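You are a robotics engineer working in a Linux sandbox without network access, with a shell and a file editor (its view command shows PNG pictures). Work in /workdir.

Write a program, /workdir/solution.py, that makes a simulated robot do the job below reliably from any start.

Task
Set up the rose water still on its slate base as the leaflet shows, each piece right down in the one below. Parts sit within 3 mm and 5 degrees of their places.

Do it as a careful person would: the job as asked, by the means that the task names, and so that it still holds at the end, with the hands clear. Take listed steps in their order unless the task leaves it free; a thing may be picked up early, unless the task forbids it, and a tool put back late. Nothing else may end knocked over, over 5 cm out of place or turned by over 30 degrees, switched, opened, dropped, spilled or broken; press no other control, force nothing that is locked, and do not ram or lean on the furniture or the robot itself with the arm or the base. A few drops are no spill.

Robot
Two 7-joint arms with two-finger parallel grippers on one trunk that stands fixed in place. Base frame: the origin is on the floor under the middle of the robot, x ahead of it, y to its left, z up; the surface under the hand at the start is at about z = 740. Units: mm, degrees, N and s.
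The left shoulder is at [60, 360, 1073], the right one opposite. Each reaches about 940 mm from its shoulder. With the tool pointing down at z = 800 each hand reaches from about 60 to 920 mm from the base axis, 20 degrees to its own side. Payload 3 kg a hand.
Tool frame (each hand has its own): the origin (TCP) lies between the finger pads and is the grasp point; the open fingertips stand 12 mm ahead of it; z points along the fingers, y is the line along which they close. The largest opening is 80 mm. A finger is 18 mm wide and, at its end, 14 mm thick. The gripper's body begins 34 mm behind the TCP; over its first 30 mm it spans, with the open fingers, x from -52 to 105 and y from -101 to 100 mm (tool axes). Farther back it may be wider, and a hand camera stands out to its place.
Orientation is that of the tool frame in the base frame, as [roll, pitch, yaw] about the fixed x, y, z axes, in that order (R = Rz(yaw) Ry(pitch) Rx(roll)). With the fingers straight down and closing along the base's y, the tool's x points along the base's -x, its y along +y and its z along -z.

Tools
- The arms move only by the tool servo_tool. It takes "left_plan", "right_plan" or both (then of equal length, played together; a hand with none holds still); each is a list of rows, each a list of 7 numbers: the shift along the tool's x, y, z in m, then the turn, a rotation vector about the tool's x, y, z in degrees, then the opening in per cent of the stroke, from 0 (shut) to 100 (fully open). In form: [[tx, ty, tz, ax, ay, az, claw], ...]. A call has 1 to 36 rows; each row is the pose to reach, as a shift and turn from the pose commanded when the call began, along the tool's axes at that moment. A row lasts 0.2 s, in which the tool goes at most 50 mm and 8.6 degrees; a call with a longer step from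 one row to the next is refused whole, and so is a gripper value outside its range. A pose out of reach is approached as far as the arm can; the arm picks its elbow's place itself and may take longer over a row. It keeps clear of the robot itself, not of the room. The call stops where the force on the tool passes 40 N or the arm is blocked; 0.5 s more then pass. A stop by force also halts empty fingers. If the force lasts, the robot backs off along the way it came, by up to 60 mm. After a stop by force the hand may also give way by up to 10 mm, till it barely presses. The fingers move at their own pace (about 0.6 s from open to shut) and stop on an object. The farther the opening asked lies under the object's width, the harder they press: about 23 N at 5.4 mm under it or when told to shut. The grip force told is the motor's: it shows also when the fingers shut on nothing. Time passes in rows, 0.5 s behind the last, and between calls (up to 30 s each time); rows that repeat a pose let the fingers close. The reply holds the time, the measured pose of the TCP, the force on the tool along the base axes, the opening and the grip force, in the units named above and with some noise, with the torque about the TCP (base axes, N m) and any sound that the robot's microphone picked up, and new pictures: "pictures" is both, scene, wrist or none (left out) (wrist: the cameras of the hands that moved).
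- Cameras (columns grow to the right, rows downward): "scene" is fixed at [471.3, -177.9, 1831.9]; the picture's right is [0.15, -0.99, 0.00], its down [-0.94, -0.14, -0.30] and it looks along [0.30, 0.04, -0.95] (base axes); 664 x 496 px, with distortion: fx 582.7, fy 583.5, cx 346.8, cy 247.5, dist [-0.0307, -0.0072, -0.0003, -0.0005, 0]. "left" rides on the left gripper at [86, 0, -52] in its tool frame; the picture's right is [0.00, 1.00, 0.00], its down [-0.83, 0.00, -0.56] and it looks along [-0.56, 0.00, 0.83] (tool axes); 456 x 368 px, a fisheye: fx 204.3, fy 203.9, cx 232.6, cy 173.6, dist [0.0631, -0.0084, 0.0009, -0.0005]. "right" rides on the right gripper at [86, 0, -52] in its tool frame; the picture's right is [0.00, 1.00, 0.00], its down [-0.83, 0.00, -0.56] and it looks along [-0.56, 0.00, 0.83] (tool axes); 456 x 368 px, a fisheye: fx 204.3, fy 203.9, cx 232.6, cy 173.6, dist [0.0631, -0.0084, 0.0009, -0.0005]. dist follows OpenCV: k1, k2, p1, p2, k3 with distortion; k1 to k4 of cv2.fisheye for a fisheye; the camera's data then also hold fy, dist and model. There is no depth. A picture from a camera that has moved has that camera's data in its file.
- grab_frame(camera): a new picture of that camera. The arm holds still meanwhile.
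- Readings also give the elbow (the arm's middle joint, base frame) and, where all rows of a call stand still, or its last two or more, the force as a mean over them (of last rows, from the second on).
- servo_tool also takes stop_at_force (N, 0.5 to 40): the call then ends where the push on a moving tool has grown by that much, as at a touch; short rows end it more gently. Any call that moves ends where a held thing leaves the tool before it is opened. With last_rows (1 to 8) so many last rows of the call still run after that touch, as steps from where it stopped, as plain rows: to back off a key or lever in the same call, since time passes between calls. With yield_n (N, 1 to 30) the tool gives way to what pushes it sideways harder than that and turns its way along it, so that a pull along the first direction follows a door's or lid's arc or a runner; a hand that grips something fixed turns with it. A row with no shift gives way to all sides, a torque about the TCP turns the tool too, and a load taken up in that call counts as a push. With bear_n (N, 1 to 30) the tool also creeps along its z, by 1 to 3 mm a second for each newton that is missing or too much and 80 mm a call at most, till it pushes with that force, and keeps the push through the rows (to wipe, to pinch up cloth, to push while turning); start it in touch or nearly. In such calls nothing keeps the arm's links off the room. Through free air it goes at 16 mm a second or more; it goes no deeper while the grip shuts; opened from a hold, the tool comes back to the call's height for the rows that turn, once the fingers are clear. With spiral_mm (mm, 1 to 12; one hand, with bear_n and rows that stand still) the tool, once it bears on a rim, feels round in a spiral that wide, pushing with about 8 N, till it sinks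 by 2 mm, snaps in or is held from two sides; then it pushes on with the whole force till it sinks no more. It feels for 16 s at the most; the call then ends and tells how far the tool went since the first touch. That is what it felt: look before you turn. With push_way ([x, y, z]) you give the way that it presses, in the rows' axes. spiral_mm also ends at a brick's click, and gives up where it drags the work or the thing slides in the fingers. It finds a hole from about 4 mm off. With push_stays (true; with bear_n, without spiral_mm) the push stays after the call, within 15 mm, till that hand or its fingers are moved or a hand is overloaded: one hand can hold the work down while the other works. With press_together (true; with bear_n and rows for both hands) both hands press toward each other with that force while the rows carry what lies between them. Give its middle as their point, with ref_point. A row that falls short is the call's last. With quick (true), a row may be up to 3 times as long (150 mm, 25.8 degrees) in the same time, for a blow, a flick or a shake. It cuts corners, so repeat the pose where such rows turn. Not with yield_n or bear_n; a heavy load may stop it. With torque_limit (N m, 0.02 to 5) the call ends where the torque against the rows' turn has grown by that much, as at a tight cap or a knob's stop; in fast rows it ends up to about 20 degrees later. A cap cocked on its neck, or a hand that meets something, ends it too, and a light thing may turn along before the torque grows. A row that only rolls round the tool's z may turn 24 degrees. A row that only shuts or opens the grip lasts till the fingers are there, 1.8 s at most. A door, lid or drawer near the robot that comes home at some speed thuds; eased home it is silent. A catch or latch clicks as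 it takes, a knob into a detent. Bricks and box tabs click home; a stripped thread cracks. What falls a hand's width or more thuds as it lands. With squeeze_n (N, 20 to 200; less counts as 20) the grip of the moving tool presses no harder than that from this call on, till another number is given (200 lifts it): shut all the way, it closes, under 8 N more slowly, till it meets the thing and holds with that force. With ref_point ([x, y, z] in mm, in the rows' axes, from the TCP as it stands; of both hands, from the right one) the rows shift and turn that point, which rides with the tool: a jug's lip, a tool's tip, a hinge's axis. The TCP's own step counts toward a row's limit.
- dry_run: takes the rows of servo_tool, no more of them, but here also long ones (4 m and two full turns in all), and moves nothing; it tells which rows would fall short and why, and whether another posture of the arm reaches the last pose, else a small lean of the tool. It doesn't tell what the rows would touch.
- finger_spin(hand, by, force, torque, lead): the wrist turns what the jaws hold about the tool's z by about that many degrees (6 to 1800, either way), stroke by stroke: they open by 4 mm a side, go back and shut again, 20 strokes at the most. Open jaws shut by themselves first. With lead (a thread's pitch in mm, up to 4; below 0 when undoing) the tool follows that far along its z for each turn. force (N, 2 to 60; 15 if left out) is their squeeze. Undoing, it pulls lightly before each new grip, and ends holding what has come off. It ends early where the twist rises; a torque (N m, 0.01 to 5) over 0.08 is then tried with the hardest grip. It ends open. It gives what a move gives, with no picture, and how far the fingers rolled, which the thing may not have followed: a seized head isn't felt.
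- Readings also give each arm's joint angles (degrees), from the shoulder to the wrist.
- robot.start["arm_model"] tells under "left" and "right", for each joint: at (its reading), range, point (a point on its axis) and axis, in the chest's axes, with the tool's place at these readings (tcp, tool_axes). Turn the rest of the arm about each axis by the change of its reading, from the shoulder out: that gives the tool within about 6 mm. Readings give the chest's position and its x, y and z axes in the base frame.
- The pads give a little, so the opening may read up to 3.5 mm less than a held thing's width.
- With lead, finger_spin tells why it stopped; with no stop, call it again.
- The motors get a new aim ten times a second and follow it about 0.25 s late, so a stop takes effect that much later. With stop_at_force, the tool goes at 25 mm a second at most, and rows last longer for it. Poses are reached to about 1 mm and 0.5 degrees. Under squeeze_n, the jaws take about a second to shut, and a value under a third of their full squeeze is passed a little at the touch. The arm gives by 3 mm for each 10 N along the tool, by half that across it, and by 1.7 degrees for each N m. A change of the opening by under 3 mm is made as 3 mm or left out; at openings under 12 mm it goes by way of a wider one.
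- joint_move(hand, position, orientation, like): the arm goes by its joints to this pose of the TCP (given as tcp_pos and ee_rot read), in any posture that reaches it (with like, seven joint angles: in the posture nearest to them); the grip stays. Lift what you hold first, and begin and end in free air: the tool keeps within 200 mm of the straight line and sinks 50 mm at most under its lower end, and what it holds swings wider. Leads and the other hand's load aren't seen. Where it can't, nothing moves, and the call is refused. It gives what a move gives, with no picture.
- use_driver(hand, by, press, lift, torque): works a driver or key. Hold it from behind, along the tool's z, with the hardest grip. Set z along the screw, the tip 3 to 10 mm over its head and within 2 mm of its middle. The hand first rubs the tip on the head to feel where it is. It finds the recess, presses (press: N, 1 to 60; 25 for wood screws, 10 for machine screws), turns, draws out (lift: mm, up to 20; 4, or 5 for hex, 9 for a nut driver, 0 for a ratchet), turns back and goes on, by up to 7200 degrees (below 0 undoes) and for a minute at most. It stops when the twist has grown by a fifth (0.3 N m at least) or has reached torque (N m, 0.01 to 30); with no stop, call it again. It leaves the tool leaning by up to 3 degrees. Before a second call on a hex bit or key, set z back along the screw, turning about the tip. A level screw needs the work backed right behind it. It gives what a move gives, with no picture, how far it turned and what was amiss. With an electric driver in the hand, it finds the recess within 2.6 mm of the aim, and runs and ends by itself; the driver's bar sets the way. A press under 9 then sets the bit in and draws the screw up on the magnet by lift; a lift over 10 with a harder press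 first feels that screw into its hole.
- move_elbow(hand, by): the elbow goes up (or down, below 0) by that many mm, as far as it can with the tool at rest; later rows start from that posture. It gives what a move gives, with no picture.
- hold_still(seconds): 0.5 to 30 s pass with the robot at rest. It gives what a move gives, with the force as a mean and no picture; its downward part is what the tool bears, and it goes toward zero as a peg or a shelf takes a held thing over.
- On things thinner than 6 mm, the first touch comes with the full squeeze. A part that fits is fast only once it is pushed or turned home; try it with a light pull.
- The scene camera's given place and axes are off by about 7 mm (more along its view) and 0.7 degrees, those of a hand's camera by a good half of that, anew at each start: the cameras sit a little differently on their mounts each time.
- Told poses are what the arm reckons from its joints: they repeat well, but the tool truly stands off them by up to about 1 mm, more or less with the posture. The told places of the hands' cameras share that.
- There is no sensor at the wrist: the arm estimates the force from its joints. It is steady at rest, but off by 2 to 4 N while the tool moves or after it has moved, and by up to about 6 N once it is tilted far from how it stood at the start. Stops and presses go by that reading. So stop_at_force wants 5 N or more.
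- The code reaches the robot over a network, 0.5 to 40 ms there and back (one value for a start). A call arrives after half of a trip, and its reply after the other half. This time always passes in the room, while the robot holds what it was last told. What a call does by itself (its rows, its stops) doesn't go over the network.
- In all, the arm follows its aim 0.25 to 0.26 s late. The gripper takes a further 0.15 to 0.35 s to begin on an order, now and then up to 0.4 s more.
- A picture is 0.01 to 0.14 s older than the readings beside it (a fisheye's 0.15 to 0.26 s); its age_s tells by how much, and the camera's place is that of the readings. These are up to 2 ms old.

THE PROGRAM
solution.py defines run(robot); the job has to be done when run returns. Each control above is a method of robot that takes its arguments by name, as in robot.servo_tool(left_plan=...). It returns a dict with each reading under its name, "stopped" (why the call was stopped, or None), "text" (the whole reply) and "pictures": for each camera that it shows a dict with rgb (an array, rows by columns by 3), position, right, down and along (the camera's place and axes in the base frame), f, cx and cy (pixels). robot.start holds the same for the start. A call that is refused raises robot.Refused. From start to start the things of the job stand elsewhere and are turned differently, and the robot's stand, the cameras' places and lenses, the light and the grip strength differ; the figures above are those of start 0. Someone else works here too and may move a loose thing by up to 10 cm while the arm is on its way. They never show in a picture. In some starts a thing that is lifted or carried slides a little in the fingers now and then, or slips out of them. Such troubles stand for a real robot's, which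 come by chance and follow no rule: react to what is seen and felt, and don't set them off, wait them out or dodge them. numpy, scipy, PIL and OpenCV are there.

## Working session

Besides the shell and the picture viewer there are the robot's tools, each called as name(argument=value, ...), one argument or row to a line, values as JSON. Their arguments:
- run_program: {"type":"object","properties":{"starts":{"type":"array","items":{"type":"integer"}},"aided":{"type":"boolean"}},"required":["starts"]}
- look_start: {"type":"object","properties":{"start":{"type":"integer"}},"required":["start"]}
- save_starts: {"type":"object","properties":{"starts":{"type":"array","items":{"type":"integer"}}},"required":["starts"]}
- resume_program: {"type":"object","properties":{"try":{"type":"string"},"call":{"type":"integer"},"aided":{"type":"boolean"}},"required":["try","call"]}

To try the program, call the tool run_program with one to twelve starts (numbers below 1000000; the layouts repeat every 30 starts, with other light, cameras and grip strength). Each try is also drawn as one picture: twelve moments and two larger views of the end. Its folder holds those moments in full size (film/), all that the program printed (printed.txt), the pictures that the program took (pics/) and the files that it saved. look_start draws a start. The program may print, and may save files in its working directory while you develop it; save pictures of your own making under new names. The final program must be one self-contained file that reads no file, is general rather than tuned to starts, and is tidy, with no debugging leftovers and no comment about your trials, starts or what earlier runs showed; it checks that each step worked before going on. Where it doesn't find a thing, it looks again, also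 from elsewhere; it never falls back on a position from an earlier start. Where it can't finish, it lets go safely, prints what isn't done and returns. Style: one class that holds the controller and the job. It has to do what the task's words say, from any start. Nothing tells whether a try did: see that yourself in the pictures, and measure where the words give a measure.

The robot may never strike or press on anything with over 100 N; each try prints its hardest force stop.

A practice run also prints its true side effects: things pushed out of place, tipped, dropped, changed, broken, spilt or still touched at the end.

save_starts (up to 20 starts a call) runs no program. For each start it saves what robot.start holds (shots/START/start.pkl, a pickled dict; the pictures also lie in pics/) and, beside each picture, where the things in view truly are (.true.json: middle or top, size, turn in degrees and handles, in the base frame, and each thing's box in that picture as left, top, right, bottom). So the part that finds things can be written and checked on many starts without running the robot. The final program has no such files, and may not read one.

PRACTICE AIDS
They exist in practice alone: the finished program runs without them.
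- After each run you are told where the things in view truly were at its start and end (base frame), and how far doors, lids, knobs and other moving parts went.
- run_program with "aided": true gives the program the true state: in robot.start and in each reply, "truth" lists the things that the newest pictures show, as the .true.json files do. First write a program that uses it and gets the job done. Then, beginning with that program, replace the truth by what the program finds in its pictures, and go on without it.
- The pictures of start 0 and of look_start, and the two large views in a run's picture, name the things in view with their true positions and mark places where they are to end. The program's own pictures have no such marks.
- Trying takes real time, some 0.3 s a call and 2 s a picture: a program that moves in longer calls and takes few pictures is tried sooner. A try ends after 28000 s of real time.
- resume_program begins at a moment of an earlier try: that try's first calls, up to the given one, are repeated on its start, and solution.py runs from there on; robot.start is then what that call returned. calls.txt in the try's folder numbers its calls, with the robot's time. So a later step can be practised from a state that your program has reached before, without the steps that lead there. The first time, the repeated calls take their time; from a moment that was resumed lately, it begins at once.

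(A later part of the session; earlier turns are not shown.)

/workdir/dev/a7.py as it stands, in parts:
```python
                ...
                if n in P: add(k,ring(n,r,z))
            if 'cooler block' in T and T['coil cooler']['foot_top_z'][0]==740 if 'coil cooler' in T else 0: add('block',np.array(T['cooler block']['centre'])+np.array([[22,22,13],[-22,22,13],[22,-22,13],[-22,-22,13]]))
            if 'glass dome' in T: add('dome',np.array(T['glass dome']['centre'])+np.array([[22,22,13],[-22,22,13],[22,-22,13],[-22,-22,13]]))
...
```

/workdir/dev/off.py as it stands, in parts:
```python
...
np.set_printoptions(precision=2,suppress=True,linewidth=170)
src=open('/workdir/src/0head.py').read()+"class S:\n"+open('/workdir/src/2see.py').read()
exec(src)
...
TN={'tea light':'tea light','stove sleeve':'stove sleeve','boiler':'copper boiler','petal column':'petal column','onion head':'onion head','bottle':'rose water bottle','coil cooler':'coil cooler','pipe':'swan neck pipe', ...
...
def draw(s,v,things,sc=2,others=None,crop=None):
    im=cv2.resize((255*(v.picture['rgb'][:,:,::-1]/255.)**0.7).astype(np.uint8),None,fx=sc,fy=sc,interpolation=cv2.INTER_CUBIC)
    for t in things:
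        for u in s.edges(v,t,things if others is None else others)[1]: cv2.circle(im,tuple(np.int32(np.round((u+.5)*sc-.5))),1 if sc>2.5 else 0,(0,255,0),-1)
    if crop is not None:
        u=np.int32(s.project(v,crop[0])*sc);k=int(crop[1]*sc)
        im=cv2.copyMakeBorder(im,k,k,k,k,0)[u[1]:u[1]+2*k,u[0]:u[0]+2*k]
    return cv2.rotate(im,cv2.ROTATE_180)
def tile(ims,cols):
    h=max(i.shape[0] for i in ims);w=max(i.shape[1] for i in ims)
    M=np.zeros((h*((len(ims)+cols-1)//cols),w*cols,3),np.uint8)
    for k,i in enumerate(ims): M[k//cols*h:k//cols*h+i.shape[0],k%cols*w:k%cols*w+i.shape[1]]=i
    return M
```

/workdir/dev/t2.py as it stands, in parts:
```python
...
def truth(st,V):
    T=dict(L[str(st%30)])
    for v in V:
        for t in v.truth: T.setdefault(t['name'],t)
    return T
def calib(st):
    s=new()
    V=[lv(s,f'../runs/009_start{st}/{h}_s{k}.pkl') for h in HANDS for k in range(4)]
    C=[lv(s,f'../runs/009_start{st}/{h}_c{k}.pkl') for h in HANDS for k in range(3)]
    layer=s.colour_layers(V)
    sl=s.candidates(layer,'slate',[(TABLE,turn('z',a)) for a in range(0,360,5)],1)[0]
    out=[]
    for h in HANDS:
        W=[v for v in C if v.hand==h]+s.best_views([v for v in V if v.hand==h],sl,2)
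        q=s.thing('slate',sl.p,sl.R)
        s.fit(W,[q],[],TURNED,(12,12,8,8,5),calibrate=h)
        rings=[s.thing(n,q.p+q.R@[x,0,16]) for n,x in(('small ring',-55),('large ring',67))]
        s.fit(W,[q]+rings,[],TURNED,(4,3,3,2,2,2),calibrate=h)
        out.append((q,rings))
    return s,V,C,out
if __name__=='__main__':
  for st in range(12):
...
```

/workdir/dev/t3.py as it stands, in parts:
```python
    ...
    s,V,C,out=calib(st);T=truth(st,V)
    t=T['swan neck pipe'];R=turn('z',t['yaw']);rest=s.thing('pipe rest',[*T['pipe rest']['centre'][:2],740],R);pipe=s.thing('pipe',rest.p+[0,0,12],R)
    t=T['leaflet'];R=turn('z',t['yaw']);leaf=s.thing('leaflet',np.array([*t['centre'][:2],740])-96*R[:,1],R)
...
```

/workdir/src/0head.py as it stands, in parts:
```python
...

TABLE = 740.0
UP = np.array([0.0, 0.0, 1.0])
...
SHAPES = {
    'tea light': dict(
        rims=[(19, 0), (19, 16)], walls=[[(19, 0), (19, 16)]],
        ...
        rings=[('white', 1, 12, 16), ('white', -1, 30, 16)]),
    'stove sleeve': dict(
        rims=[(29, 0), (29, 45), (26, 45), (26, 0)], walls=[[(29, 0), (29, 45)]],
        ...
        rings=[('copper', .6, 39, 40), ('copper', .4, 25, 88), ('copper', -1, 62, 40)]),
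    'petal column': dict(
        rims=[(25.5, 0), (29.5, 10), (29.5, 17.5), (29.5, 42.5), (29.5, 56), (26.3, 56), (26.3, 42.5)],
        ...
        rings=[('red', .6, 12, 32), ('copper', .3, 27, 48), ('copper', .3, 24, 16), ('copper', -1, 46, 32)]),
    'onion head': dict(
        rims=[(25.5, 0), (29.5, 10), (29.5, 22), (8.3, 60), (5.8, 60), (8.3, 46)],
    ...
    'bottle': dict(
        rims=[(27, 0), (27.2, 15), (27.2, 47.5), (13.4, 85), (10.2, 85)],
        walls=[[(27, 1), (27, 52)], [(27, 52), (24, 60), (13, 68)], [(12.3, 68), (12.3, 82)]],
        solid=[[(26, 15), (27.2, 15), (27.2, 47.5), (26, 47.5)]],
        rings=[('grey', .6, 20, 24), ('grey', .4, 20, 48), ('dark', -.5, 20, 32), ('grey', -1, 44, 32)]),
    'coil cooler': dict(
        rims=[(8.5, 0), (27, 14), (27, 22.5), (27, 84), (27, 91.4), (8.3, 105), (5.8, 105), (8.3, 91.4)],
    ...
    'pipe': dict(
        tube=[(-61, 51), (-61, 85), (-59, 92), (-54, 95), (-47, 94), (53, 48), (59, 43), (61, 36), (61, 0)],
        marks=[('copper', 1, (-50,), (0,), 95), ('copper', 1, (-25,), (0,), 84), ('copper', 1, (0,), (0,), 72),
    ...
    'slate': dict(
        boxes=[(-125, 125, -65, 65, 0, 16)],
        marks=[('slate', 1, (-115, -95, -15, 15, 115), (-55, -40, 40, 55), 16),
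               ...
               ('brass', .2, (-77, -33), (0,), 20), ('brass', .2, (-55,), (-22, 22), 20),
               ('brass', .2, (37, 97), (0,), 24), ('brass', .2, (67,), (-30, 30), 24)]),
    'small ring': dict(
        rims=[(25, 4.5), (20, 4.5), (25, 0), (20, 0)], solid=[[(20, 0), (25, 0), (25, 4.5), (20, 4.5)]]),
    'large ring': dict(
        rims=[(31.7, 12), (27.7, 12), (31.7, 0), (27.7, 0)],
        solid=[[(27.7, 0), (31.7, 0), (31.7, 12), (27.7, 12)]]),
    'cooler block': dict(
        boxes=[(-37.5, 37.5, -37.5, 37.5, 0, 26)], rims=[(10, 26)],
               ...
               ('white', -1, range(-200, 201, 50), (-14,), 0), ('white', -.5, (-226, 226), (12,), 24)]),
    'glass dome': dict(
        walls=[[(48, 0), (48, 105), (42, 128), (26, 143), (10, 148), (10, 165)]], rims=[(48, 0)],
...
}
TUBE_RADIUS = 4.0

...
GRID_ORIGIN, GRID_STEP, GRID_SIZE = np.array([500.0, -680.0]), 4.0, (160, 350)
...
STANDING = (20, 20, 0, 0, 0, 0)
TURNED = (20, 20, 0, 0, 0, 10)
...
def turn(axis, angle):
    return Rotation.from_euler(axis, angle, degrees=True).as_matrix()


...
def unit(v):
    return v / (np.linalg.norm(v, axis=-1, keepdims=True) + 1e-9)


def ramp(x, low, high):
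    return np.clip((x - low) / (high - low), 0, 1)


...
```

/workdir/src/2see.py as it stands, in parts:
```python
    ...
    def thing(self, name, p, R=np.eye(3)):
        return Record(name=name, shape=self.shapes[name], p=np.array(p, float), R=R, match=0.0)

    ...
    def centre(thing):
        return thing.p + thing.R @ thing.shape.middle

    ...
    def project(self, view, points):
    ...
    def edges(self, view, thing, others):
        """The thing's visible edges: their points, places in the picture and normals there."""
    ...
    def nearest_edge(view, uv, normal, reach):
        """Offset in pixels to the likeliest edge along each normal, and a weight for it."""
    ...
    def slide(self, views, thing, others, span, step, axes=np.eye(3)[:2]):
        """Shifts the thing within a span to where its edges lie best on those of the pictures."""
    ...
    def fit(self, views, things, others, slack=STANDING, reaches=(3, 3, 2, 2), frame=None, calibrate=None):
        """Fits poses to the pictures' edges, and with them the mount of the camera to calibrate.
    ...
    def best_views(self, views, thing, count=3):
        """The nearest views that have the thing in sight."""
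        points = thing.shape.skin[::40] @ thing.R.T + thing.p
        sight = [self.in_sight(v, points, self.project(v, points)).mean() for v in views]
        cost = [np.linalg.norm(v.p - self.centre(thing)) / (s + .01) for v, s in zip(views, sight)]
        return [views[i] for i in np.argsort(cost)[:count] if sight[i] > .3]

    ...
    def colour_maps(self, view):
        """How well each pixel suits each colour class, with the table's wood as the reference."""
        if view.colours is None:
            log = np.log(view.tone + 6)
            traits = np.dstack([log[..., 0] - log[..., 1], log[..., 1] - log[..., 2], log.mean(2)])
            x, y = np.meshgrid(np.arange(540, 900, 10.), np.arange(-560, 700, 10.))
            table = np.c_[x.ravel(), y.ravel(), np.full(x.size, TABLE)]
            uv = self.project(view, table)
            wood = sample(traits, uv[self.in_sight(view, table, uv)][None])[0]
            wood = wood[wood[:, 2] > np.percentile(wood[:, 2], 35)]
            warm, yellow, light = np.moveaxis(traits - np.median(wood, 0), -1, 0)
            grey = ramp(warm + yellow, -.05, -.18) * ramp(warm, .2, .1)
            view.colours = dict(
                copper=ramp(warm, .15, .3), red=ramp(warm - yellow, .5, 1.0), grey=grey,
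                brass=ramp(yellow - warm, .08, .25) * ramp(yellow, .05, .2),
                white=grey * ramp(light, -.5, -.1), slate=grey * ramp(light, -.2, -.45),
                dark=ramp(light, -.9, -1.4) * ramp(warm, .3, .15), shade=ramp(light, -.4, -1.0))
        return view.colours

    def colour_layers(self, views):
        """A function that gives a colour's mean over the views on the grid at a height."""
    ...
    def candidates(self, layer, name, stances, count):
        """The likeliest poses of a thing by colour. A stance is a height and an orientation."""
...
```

View /workdir/pics/m.png

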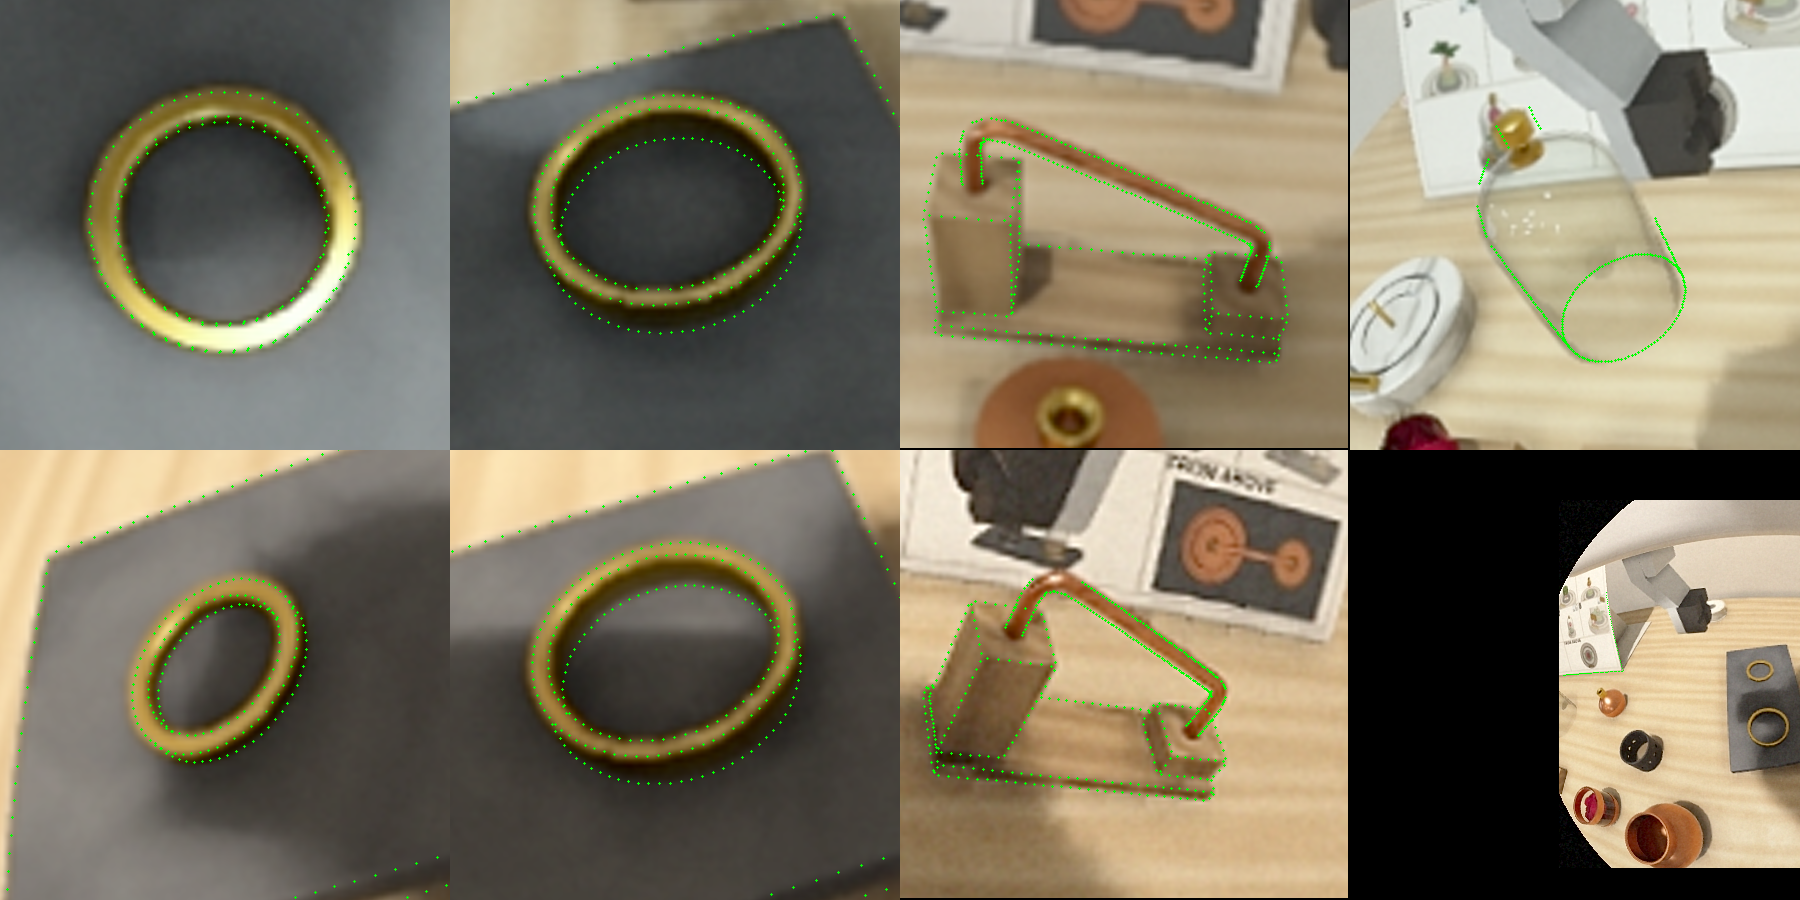

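```bash
cd /workdir/dev; cat > t4.py <<'EOF'
from t2 import *
SHAPES['small ring']['rims']=[(25,4.5),(20,4.5)];SHAPES['large ring']['rims']=[(31.7,12),(27.7,12)]
def resid(s,views,t,others):
    # rows: local point, offset, weight, flow(local)
    o=[]
    for v in views:
        P,uv,n=s.edges(v,t,others)
        if len(P)<4: continue
        off,w=s.nearest_edge(v,uv,n,2)
        fl=np.stack([((s.project(v,P+.01*e)-uv)*n).sum(1)/.01 for e in np.eye(3)],1)
        o.append(np.c_[(P-t.p)@t.R,off,w,fl@t.R])
    return np.vstack(o)
def solve(A,b,w):
    x=np.zeros(A.shape[1])
    for i in range(8):
        ww=w/(1+((b-A@x)/.5)**2);x=np.linalg.solve(A.T@(A*ww[:,None])+np.eye(len(x)),A.T@(ww*b))
    return x
if __name__=='__main__':
  D={}
  for st in range(12):
    s,V,C,out=calib(st);T=truth(st,V)
    for h,(q,r) in zip(HANDS,out):
        W=[v for v in C if v.hand==h]
        for t in r: D.setdefault(t.name,[]).append(resid(s,W,t,[]))
        D.setdefault('slate',[]).append(resid(s,W,q,[]))
        D.setdefault('pos',[]).append(np.r_[((r[0].p-q.p)@q.R)[:2],((r[1].p-q.p)@q.R)[:2]])
    t=T['swan neck pipe'];R=turn('z',t['yaw']);rest=s.thing('pipe rest',[*t['centre'][:2],740],R);pipe=s.thing('pipe',rest.p+[0,0,12],R)
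    W=s.best_views([v for v in V+C if v.hand=='right'],pipe,5)
    s.fit(W,[rest],[pipe],TURNED);s.fit(W,[pipe],[rest],TURNED)
    print(st,(pipe.p-rest.p)@R,pipe.match,rest.match)
    D.setdefault('pipe',[]).append(resid(s,W,pipe,[rest]))
  print(np.mean(D['pos'],0),np.std(D['pos'],0))
  for n in('small ring','large ring'):
    a=np.vstack(D[n]);r=np.hypot(a[:,0],a[:,1])
    for r0 in np.unique(r.round(1)):
        b=a[abs(r-r0)<.1];print(n,r0,solve(np.c_[(b[:,5:7]*b[:,:2]).sum(1)/r0,b[:,7]],b[:,3],b[:,4]))
  a=np.vstack(D['slate'])
  for z in(0,16):
    for k,e in((0,125),(1,65)):
        b=a[(abs(a[:,2]-z)<.1)&(abs(abs(a[:,k])-e)<.1)];print('slate',z,e,solve(np.c_[b[:,5+k]*np.sign(b[:,k]),b[:,7]],b[:,3],b[:,4]))
  a=np.vstack(D['pipe']);c,w=s.shapes['pipe'].tube;k=np.linalg.norm(a[:,None,:3]-c,axis=2).argmin(1)
  for i in range(0,len(c),5):
    m=(k>=i)&(k<i+5)
    if m.sum()>20:
        b=a[m];nn=np.cross(w[k[m]],[0,1,0]);rad=unit(b[:,:3]-c[k[m]]);x=solve(np.c_[(b[:,5:]*nn).sum(1),(b[:,5:]*rad).sum(1)],b[:,3],b[:,4]);j=min(i+2,len(c)-1);print('pipe',c[j][::2],'shift',(x[0]*np.cross(w[j],[0,1,0]))[::2],'r %.2f'%x[1],m.sum())
EOF
python3 t4.py; python3 - <<'EOF'
import sys;sys.path.insert(0,'/workdir/dev')
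import cv2,glob,numpy as np
ims=[cv2.resize(cv2.rotate(cv2.imread(f'/workdir/runs/006_start9/{n}.png'),1),None,fx=1.3,fy=1.3,interpolation=2) for n in('small_0','large_0','large_1','pipe1_0','pipe1_1','pipe1_2')]
cv2.imwrite('/workdir/pics/m.png',np.vstack([np.hstack(ims[:3]),np.hstack(ims[3:])]))
EOF
```

```text
0 [ 0.5   0.41 12.  ] 0.8468314019277845 0.7673814872148796
1 [ 0.2  1.  12. ] 0.786351038339751 0.6561302889280822
2 [ 0.17  0.97 12.  ] 0.6744207750135768 0.5949063940472634
3 [ 0.37  0.41 12.  ] 0.7533286742299006 0.706991636376574
4 [-0.7   0.67 12.  ] 0.6975804444885856 0.6608420223308967
5 [ 0.2   0.55 12.  ] 0.7526200583154852 0.6728620960536758
6 [ 0.55  0.54 12.  ] 0.7925026557299297 0.6960981058540289
7 [ 0.64  0.45 12.  ] 0.701795864420118 0.588676775820766
8 [ 0.4   0.73 12.  ] 0.7979494558994745 0.6727716227591423
9 [ 0.27  1.4  12.  ] 0.6831579358321321 0.5722695775414144
10 [-0.69  0.95 12.  ] 0.7246635173467562 0.5784721373527679
11 [-0.32  0.98 12.  ] 0.7024295370058372 0.5746917434635516
[-55.86   0.25  65.09  -0.11] [0.69 0.46 0.19 0.19]
small ring 20.0 [ 0.16 -0.15]
small ring 25.0 [0.19 0.93]
large ring 27.7 [ 0.03 -1.  ]
large ring 31.7 [0.07 0.46]
slate 0 125 [0.06 1.49]
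slate 0 65 [0.11 2.74]
slate 16 125 [ 0.25 -0.37]
slate 16 65 [ 0.13 -0.58]
pipe [-61.  66.] shift [ 0.1 -0. ] r 0.63 416
pipe [-61.  76.] shift [ 0.02 -0.  ] r -0.34 520
pipe [-60.75  85.88] shift [ 0.13 -0.04] r -0.30 528
pipe [-56.5  93.5] shift [ 0.31 -0.52] r -0.09 489
pipe [-47.88  94.12] shift [0.02 0.13] r -0.15 498
pipe [-38.82  90.24] shift [0.12 0.26] r -0.18 500
pipe [-29.73  86.05] shift [0.13 0.29] r -0.32 498
pipe [-20.64  81.87] shift [0.15 0.32] r -0.32 503
pipe [-11.55  77.69] shift [0.11 0.24] r -0.30 500
pipe [-2.45 73.51] shift [0.09 0.2 ] r -0.27 493
pipe [ 6.64 69.33] shift [0.07 0.16] r -0.32 487
pipe [15.73 65.15] shift [0.1  0.21] r -0.29 481
pipe [24.82 60.96] shift [0.08 0.17] r -0.28 480
pipe [33.91 56.78] shift [0.11 0.24] r -0.20 478
pipe [43.  52.6] shift [0.11 0.24] r -0.12 470
pipe [52.09 48.42] shift [0.1  0.21] r -0.22 468
pipe [59.25 42.12] shift [-0.45 -0.13] r -0.29 477
pipe [61. 33.] shift [-1. -0.] r -0.25 461
pipe [61. 23.] shift [-1.06 -0.  ] r -0.06 455
pipe [61. 13.] shift [-0.69 -0.  ] r 0.99 266
```

View /workdir/pics/m.png

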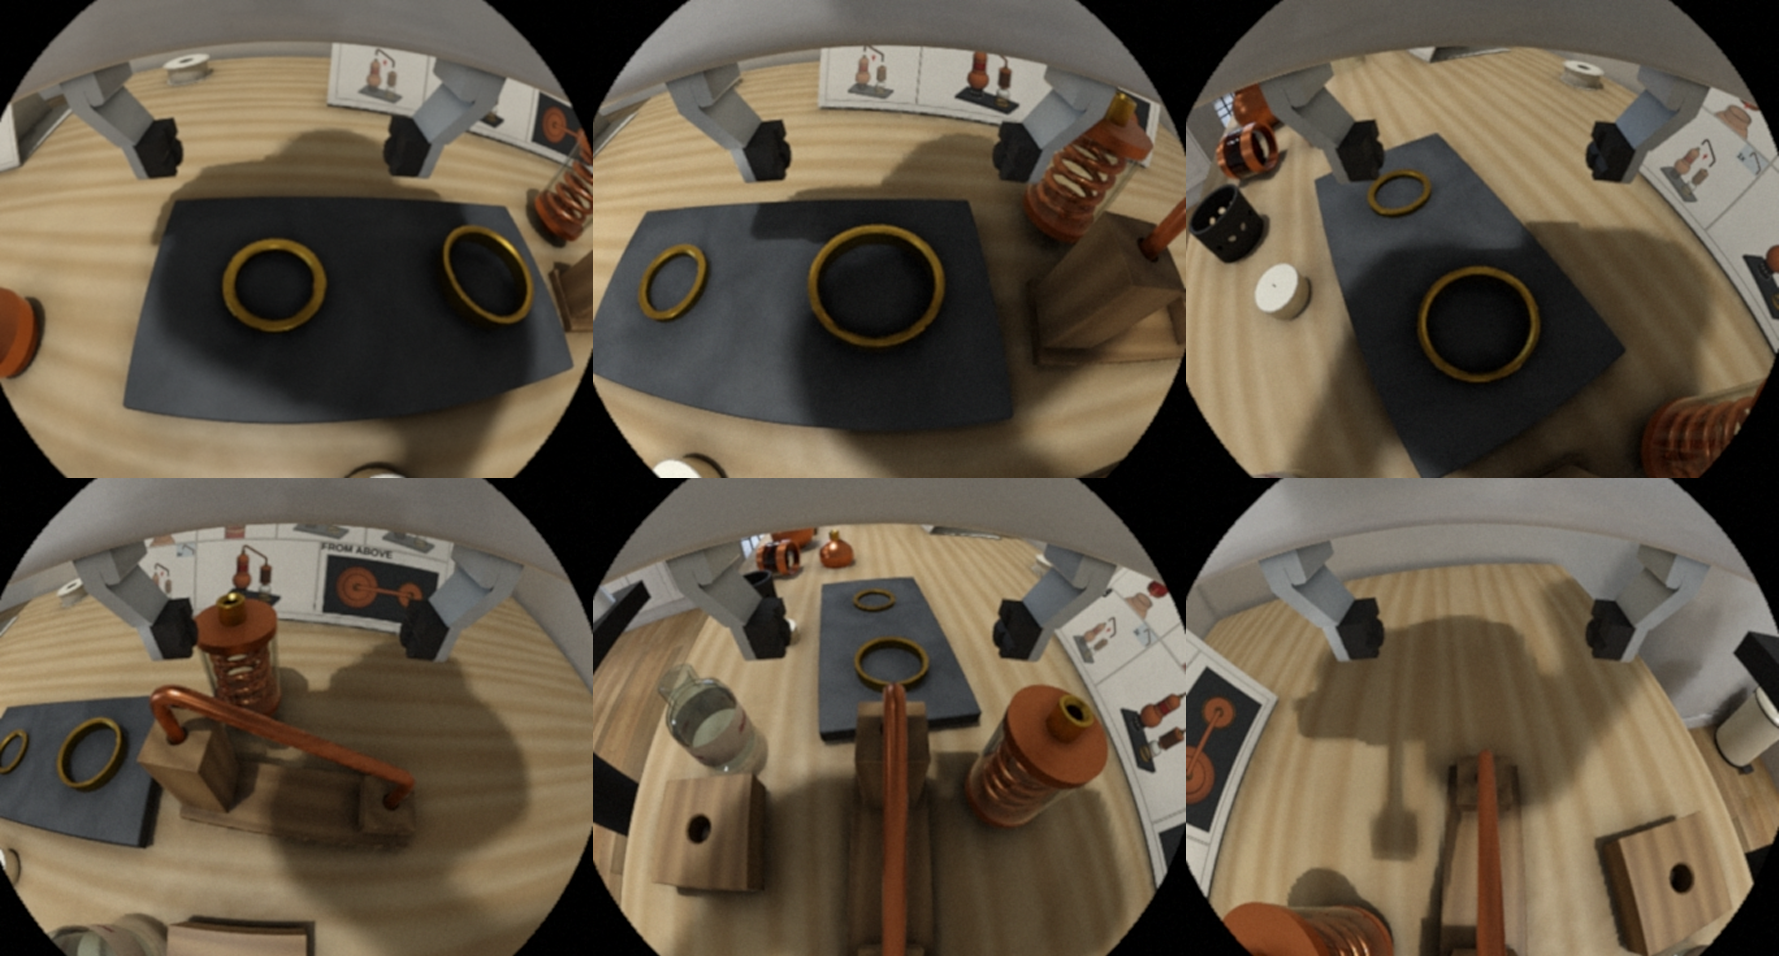

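```bash
cd /workdir/src; python3 - <<'EOF'
import re
s=open('0head.py').read()
s=s.replace("rims=[(25, 4.5), (20, 4.5), (25, 0), (20, 0)], solid=[[(20, 0), (25, 0), (25, 4.5), (20, 4.5)]]),","rims=[(25.2, 5), (20.2, 4.7)], solid=[[(20.2, 0), (25.2, 0), (25.2, 4.7), (20.2, 4.7)]]),")
s=s.replace("""rims=[(31.7, 12), (27.7, 12), (31.7, 0), (27.7, 0)],
        solid=[[(27.7, 0), (31.7, 0), (31.7, 12), (27.7, 12)]]),""","""rims=[(31.8, 12.2), (27.7, 11.5)], solid=[[(27.7, 0), (31.8, 0), (31.8, 11.5), (27.7, 11.5)]]),""")
s=s.replace("boxes=[(-125, 125, -65, 65, 0, 16)]","boxes=[(-125, 125, -65, 65, 2, 16)]")
s=s.replace("(37, 97), (0,), 24), ('brass', .2, (67,)","(35, 95), (0,), 24), ('brass', .2, (65,)")
s=s.replace("tube=[(-61, 51), (-61, 85), (-59, 92), (-54, 95), (-47, 94), (53, 48), (59, 43), (61, 36), (61, 0)]","tube=[(-60.3, 51), (-60.3, 85), (-58.3, 91.6), (-53.3, 94.7), (-46.3, 94.3), (53.7, 48.3),\n              (58.8, 43), (60.3, 36), (60.3, 0)]")
s=s.replace("TUBE_RADIUS = 4.0","TUBE_RADIUS = 3.8")
open('0head.py','w').write(s)
EOF
cat >> 2see.py <<'EOF'
    def stances(self, name):
        """Heights and orientations in which a thing may stand on the table."""
        if name == 'leaflet':
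            return [(TABLE, turn('z', a)) for a in range(-130, -50, 3)]
        if name in ('slate', 'pipe'):
            return [(TABLE + PIPE_IN_REST * (name == 'pipe'), turn('z', a)) for a in range(0, 360, 5)]
        return [(TABLE + z, np.eye(3)) for z in ((0, COOLER_IN_BLOCK) if name == 'coil cooler' else (0,))]

    def is_free(self, thing, others):
        """Tells whether a thing can stand there, given the others."""
        middle = self.centre(thing)
        for other in others:
            x, y, _ = (middle - other.p) @ other.R
            if other.name == 'leaflet':
                taken = abs(x) < 225 and y > -10
            elif len(other.shape.boxes):
                x0, x1, y0, y1 = other.shape.boxes[0, :4] + (-10, 10, -10, 10)
                taken = x0 < x < x1 and y0 < y < y1 and thing.p[2] < TABLE + 5
            else:
                taken = other.shape.round and np.linalg.norm(middle - self.centre(other)) < other.shape.radius + 25
            if taken:
                return False
        return True

    def search(self, views, layer, name, others, stances=None, keep=1):
        """The best few places of a thing, by colour and then by outline."""
        found = [c for c in self.candidates(layer, name, stances or self.stances(name), 25)
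                 if self.is_free(c, others)][:4]
        for i, thing in enumerate(found):
            near, trials = self.best_views(views, thing), []
            for angle in range(0, 90, 15) if name == 'cooler block' else (0,):
                trial = self.thing(name, thing.p, turn('z', angle) @ thing.R)
                self.slide(near, trial, others, 9, 1)
                self.fit(near, [trial], others, STANDING if trial.shape.round else TURNED, (4, 3, 2, 2))
                trials.append(trial)
            found[i] = max(trials, key=lambda t: t.match)
            found[i].colour = thing.colour
        return sorted(found, key=lambda t: -t.match * t.colour)[:keep]

EOF
cat >> 0head.py <<'EOF'
EOF
sed -i 's/^TUBE_RADIUS = 3.8/TUBE_RADIUS = 3.8\nPIPE_IN_REST, COOLER_IN_BLOCK = 12.0, 10.0/' 0head.py
cd ../dev; sed -i "s/('large ring',67)/('large ring',65)/" t2.py; cat > t5.py <<'EOF'
from t2 import *
for st in range(12):
    t0=time.time();s,V,C,out=calib(st);T=truth(st,V);V=V+C
    layer=s.colour_layers(V);known=[out[0][0]];o=[]
    for n in ['leaflet','boiler','coil cooler','onion head','pipe','rose','petal column','stove sleeve','tea light','bottle','glass dome','cooler block']:
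        F=s.search(V,layer,n,known,keep=4)
        if n=='leaflet':
            o.append('leaf '+' '.join('(%d,%d)%.2f,%.2f'%(*f.p[:2],f.colour,f.match) for f in F));known+=[F[0]]+[f for f in F[1:] if abs(f.p[1]-F[0].p[1])>400][:1];continue
        t=T.get(TN[n])
        if not F or t is None: o.append(n[:4]+' none');continue
        e=np.linalg.norm(F[0].p[:2]-t['centre'][:2])
        o.append('%s %.2f,%.2f/%.2f,%.2f e%.1f%s'%(n[:4],F[0].colour,F[0].match,*((F[1].colour,F[1].match) if len(F)>1 else (0,0)),e,' Z' if n=='coil cooler' and F[0].p[2].round()!=t['foot_top_z'][0] else ''))
        known.append(F[0])
        if n=='pipe': known.append(s.thing('pipe rest',F[0].p-[0,0,12],F[0].R))
    print(st,'%.0fs'%(time.time()-t0),'|'.join(o).replace('0.','.'))
EOF
python3 t5.py
```

```text
0 5s leaf (896,-396).86,.81 (950,525).85,.73 (950,417).62,.53 (959,671).58,.38|boil .82,.56/.43,.34 e.5|coil .80,.60/.32,.35 e.2|onio .75,.65/.18,.44 e2.8|pipe .71,.81/.47,.40 e.4|rose .75,.29/.16,.46 e7.0|peta .62,.60/.00,.00 e.5|stov .67,.77/.23,.31 e2.9|tea  .86,.73/.56,.41 e.4|bott .54,.39/.50,.35 e475.1|glas .87,.62/.95,.21 e1.7|cool .60,.74/.43,.27 e.3
1 6s leaf (1016,-184).95,.74 (1021,-34).66,.56 (1016,-231).66,.53 (498,-464).66,.13|boil .82,.70/.39,.39 e1.2|coil .85,.62/.43,.43 e.4|onio .76,.72/.30,.39 e1.2|pipe .65,.76/.62,.47 e1.0|rose .83,.44/.18,.38 e7.3|peta .46,.72/.00,.00 e1.9|stov .71,.72/.20,.20 e1.6|tea  .99,.61/.81,.23 e2.5|bott .62,.57/.78,.42 e3.0|glas .84,.70/.91,.33 e1.7|cool .83,.69/.49,.35 e.8
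2 5s leaf (954,-90).95,.68 (941,-167).67,.43 (980,48).64,.39 (497,-475).70,.22|boil .77,.65/.41,.33 e.3|coil .81,.65/.42,.42 e.6|onio .72,.66/.25,.42 e3.3|pipe .58,.54/.53,.58 e827.7|rose none|peta .50,.67/.00,.00 e2.2|stov .72,.60/.15,.28 e.5|tea  .94,.59/.75,.21 e.6|bott .56,.29/.66,.24 e81.0|glas .89,.65/.44,.18 e3.5|cool .35,.37/.55,.22 e354.6
3 5s leaf (854,-246).84,.65 (856,-318).66,.45 (858,-452).59,.41 (503,-463).70,.30|boil .77,.62/.44,.39 e.5|coil .87,.73/.41,.45 e3.0|onio .76,.63/.35,.44 e2.1|pipe .61,.73/.47,.43 e1.9|rose .94,.49/.12,.27 e12.9|peta .48,.65/.00,.00 e2.1|stov .68,.68/.19,.17 e.9|tea  .97,.66/.76,.25 e1.2|bott .54,.60/.72,.27 e.8|glas .82,.61/.38,.25 e4.2|cool .75,.70/.46,.29 e1.8
4 5s leaf (856,-62).81,.72 (857,-135).51,.44 (867,87).56,.40 (499,-482).70,.15|boil .75,.62/.44,.31 e.4|coil .76,.68/.40,.44 e.8|onio .80,.66/.41,.45 e2.4|pipe .65,.72/.56,.36 e1.0|rose .94,.47/.12,.38 e25.3|peta .31,.65/.11,.21 e3.5|stov .55,.70/.16,.19 e.7|tea  .98,.79/.60,.40 e2.7|bott .54,.57/.78,.24 e.6|glas .83,.62/.40,.27 e2.9|cool .80,.71/.41,.39 e.7
5 5s leaf (964,-182).84,.58 (974,-252).61,.42 (948,-30).53,.42 (501,-462).65,.15|boil .77,.70/.47,.40 e2.1|coil .85,.63/.42,.40 e1.7|onio .79,.69/.20,.51 e1.7|pipe .73,.75/.48,.41 e.5|rose .94,.46/.22,.38 e7.8|peta .60,.70/.00,.00 e1.7|stov .69,.68/.21,.17 e1.8|tea  .97,.67/.60,.38 e1.3|bott .74,.30/.60,.31 e605.4|glas .83,.69/.81,.28 e2.8|cool .79,.68/.58,.29 e.9
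6 5s leaf (949,523).88,.71 (969,-415).70,.69 (949,416).60,.51 (951,661).58,.49|boil .78,.61/.46,.38 e.2|coil .83,.66/.31,.27 e2.3|onio .81,.57/.27,.38 e1.7|pipe .72,.77/.61,.39 e1.3|rose .81,.34/.00,.00 e11.3|peta .37,.63/.00,.00 e2.7|stov .65,.68/.25,.17 e.8|tea  .96,.70/.55,.36 e2.5|bott .49,.33/.64,.23 e814.5|glas .89,.56/.83,.21 e1.0|cool .75,.70/.32,.43 e1.7
7 5s leaf (959,-133).93,.68 (971,-186).69,.55 (925,13).57,.43 (505,-469).74,.15|boil .74,.73/.39,.30 e1.2|coil .79,.54/.42,.36 e1.4|onio .76,.67/.40,.43 e2.5|pipe .66,.70/.42,.47 e.5|rose .94,.49/.00,.00 e28.9|peta .34,.65/.00,.00 e1.9|stov .66,.58/.13,.22 e2.1|tea  .94,.64/.75,.21 e1.5|bott .63,.44/.71,.24 e1.2|glas .83,.66/.42,.16 e4.3|cool .61,.24/.35,.39 e707.2
8 5s leaf (964,-324).88,.79 (949,628).61,.76 (977,-369).65,.65 (949,518).62,.54|boil .79,.62/.45,.34 e1.2|coil .81,.65/.43,.38 e.5|onio .78,.71/.35,.43 e1.9|pipe .61,.71/.59,.39 e1.3|rose .83,.38/.12,.30 e16.0|peta .39,.67/.00,.00 e2.3|stov .69,.69/.19,.26 e1.0|tea  .94,.69/.69,.37 e2.8|bott .76,.37/.64,.25 e687.8|glas .84,.69/.93,.31 e2.2|cool .48,.31/.38,.35 e916.9
9 5s leaf (977,-193).94,.69 (947,624).62,.73 (949,515).62,.49 (1001,-41).65,.44|boil .80,.59/.41,.38 e.5|coil .85,.63/.37,.37 e1.3|onio .87,.64/.23,.36 e.5|pipe .58,.68/.60,.30 e3.5|rose .80,.37/.23,.47 e8.9|peta .58,.51/.00,.00 e1.1|stov .67,.61/.20,.22 e2.0|tea  .89,.60/.70,.36 e.7|bott .59,.45/.78,.29 e2.3|glas .87,.63/.56,.23 e.3|cool .73,.64/.49,.30 e1.5
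10 5s leaf (963,-276).96,.89 (948,-321).67,.64 (897,-471).71,.46 (500,-470).67,.13|boil .76,.63/.43,.37 e1.0|coil .81,.63/.41,.38 e2.3|onio .61,.67/.33,.48 e1.6|pipe .66,.68/.50,.59 e1.4|rose .81,.43/.11,.40 e7.2|peta .51,.68/.00,.00 e2.1|stov .72,.54/.11,.22 e.5|tea  .97,.57/.75,.27 e.8|bott .68,.52/.73,.40 e3.6|glas .88,.67/.80,.26 e2.0|cool .42,.31/.38,.32 e92.7
11 5s leaf (862,-328).82,.76 (945,625).64,.83 (946,511).63,.54 (848,-372).57,.60|boil .79,.67/.42,.31 e.5|coil .86,.64/.45,.33 e.7|onio .82,.71/.24,.41 e1.4|pipe .67,.66/.64,.36 e.3|rose .83,.34/.13,.27 e17.2|peta .50,.70/.00,.00 e.7|stov .64,.68/.19,.18 e.8|tea  .79,.86/.72,.45 e1.0|bott .75,.40/.65,.38 e696.9|glas .82,.66/.91,.29 e2.0|cool .73,.62/.49,.33 e.2
```

```bash
cd /workdir/dev; cat > t6.py <<'EOF'
from t2 import *
ims=[]
for st in (0,2,5,6,8,11):
    s,V,C,out=calib(st);T=truth(st,V);V=V+C
    b=s.thing('bottle',[*T['rose water bottle']['centre'][:2],740]);W=s.best_views(V,b,4)
    s.fit(W,[b],[]);layer=s.colour_layers(V)
    cs=s.candidates(layer,'bottle',s.stances('bottle'),40);k=np.argmin([np.linalg.norm(c.p-b.p) for c in cs])
    print(st,'match %.2f'%b.match,k,'%.2f'%cs[k].colour,cs[k].p-b.p,[tuple(c.p[:2].astype(int).tolist()) for c in cs[:k]][:12])
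    for v in W[:2]:
        ims.append(draw(s,v,[],3,crop=(s.centre(b),50)));ims.append(draw(s,v,[b],3,crop=(s.centre(b),50)))
    v=W[0];g=np.uint8(255*s.colour_maps(v)['grey']);u=np.int32(s.project(v,s.centre(b)));g=np.pad(g,50)[u[1]:u[1]+100,u[0]:u[0]+100]
    ims.append(cv2.rotate(cv2.resize(np.dstack([g]*3),None,fx=3,fy=3),1))
cv2.imwrite('../pics/m.png',cv2.resize(tile(ims,5),None,fx=.85,fy=.85,interpolation=cv2.INTER_AREA))
EOF
python3 t6.py
```

```text
0 match 0.62 35 0.30 [-2.25 -1.34 -0.  ] [(952, 688), (1116, 112), (1092, 688), (1012, -660), (744, 600), (940, 460), (808, 624), (528, -516), (1116, -420), (748, 688), (896, -432), (964, -652)]
2 match 0.54 15 0.41 [-3.94  1.48 -0.  ] [(1116, 268), (1056, -652), (1092, 688), (944, 688), (528, -652), (788, 148), (1116, 88), (524, -480), (1116, -288), (940, 620), (720, 124), (1108, 556)]
5 match 0.60 10 0.45 [-4.85  2.19 -0.  ] [(1108, 308), (1084, -652), (952, 688), (1088, 688), (1112, -368), (516, -464), (528, -652), (528, -584), (660, 120), (1112, 584)]
6 match 0.52 21 0.36 [-0.22 -5.41 -0.  ] [(1112, 108), (1092, 688), (528, -516), (948, 688), (520, -352), (744, 592), (1116, -404), (1116, -260), (516, -632), (1108, 336), (944, 460), (1048, 640)]
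8 match 0.56 23 0.37 [-3.67  0.62 -0.  ] [(732, 696), (1116, 212), (1100, 688), (540, -660), (1060, -660), (1112, -160), (944, 688), (840, -660), (576, -660), (904, -660), (692, -660), (528, -500)]
11 match 0.44 20 0.38 [-0.19 -1.39 -0.  ] [(1028, -652), (740, 692), (1116, 212), (784, 696), (964, -652), (1116, 688), (516, -484), (548, -660), (808, -660), (696, -660), (508, -608), (1108, -432)]
```

View /workdir/pics/m.png

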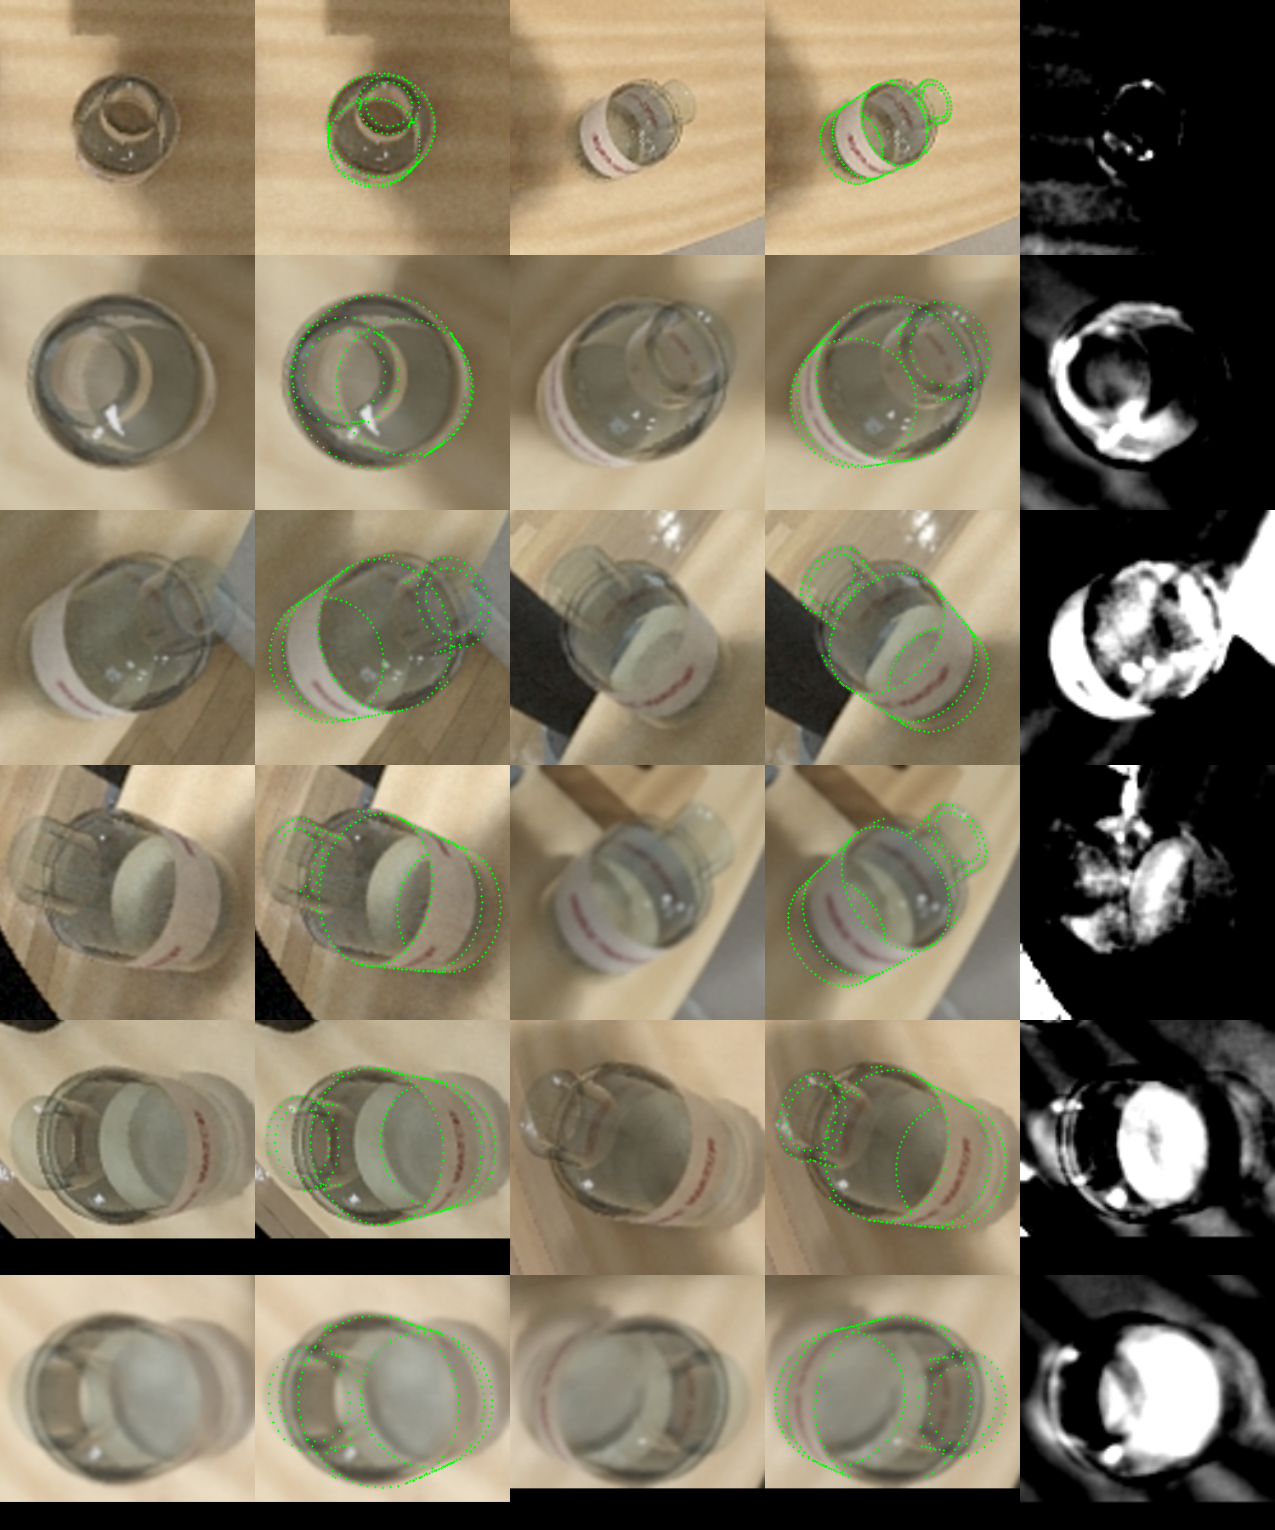

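```bash
cd /workdir/src; python3 - <<'EOF'
s=open('0head.py').read()
s=s.replace("""rims=[(27, 0), (27.2, 15), (27.2, 47.5), (13.4, 85), (10.2, 85)],
        walls=[[(27, 1), (27, 52)], [(27, 52), (24, 60), (13, 68)], [(12.3, 68), (12.3, 82)]],""","""rims=[(27.2, 15), (27.2, 47.5), (13.4, 85)],
        walls=[[(27, 0), (27, 52), (24, 60), (13, 68)], [(12.3, 68), (12.3, 82)]],""")
s=s.replace("('grey', .6, 20, 24), ('grey', .4, 20, 48), ('dark', -.5, 20, 32), ('grey', -1, 44, 32)","('grey', .6, 18, 16), ('grey', .4, 20, 40), ('dark', -.5, 20, 32), ('grey', -1, 44, 24)")
open('0head.py','w').write(s)
s=open('2see.py').read()
s=s.replace("grey = ramp(warm + yellow, -.05, -.18) * ramp(warm, .2, .1)","grey = ramp(warm + yellow + .2 * np.minimum(light, 0), -.07, -.2) * ramp(warm, .2, .1)")
s=s.replace("""        middle = self.centre(thing)
        for other in others:""","""        middle = self.centre(thing)
        if middle[0] < TABLE_FRONT or middle[1] < self.table_end + 20:
            return False
        for other in others:""")
s=s.replace("self.candidates(layer, name, stances or self.stances(name), 25)\n                 if self.is_free(c, others)][:4]","self.candidates(layer, name, stances or self.stances(name), 60)\n                 if self.is_free(c, others)][:5]")
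s=s.replace("""    def stances(self""","""    def find_table_end(self, layer):
        \"\"\"The y at which the table's wood gives way to the wall on the right.\"\"\"
        grey = layer('grey', TABLE)[60 + 15:60 + 85, 60:60 + GRID_SIZE[1]].mean(0)
        y = GRID_ORIGIN[1] + GRID_STEP * np.arange(GRID_SIZE[1])
        return max(y[(grey > .6) & (y < -480)], default=y[0])

    def stances(self""")
open('2see.py','w').write(s)
s=open('0head.py').read()
s=s.replace("TABLE = 740.0","TABLE, TABLE_FRONT = 740.0, 532.0")
open('0head.py','w').write(s)
EOF
cd ../dev; sed -i "s/layer=s.colour_layers(V);known/layer=s.colour_layers(V);s.table_end=s.find_table_end(layer);print(s.table_end,end=' ');known/" t5.py; python3 t5.py | awk -F'|' '{print substr($1,1,14),$5,"|",$9,"|",$10,"|",$12}'
```

```text
-680.0 0 6s le pipe .71,.81/.47,.40 e.4 | tea  .88,.73/.56,.41 e.4 | bott .60,.67/.64,.31 e.9 | cool .60,.74/.43,.27 e.3
-680.0 1 6s le pipe .65,.76/.62,.47 e1.0 | tea  .99,.61/.65,.41 e2.5 | bott .72,.61/.80,.44 e2.5 | cool .83,.69/.47,.35 e.8
-632.0 2 5s le pipe .58,.54/.53,.58 e827.7 | tea  .95,.59/.52,.39 e.6 | bott .66,.60/.66,.30 e.7 | cool .55,.22/.43,.23 e558.8
-580.0 3 5s le pipe .61,.73/.47,.43 e1.9 | tea  .99,.66/.56,.39 e1.2 | bott .71,.64/.77,.33 e.9 | cool .75,.70/.46,.29 e1.8
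-584.0 4 6s le pipe .65,.72/.56,.36 e1.0 | tea  .98,.79/.60,.40 e2.7 | bott .68,.62/.82,.29 e.5 | cool .80,.71/.41,.39 e.7
-580.0 5 6s le pipe .73,.75/.40,.54 e.5 | tea  .98,.62/.56,.38 e1.3 | bott .69,.64/.77,.35 e1.2 | cool .79,.68/.58,.29 e.9
-680.0 6 6s le pipe .72,.77/.61,.39 e1.3 | tea  .96,.70/.55,.35 e2.5 | bott .62,.53/.71,.29 e.8 | cool .75,.71/.41,.25 e1.7
-580.0 7 6s le pipe .66,.70/.42,.47 e.5 | tea  .95,.64/.54,.46 e1.5 | bott .77,.48/.72,.31 e1.2 | cool .61,.24/.34,.39 e707.2
-680.0 8 6s le pipe .61,.70/.59,.39 e1.1 | tea  .94,.70/.66,.39 e2.8 | bott .57,.63/.78,.36 e.5 | cool .48,.31/.38,.31 e916.9
-680.0 9 5s le pipe .58,.68/.60,.30 e3.5 | tea  .92,.60/.66,.35 e.7 | bott .65,.47/.78,.33 e1.7 | cool .73,.64/.48,.30 e1.5
-680.0 10 5s l pipe .66,.68/.50,.59 e1.4 | tea  .99,.57/.66,.39 e.8 | bott .74,.53/.78,.41 e3.8 | cool .41,.31/.40,.31 e92.8
-680.0 11 6s l pipe .67,.66/.64,.36 e.3 | tea  .79,.86/.68,.45 e1.0 | bott .77,.41/.64,.49 e693.5 | cool .73,.62/.49,.33 e.2
```

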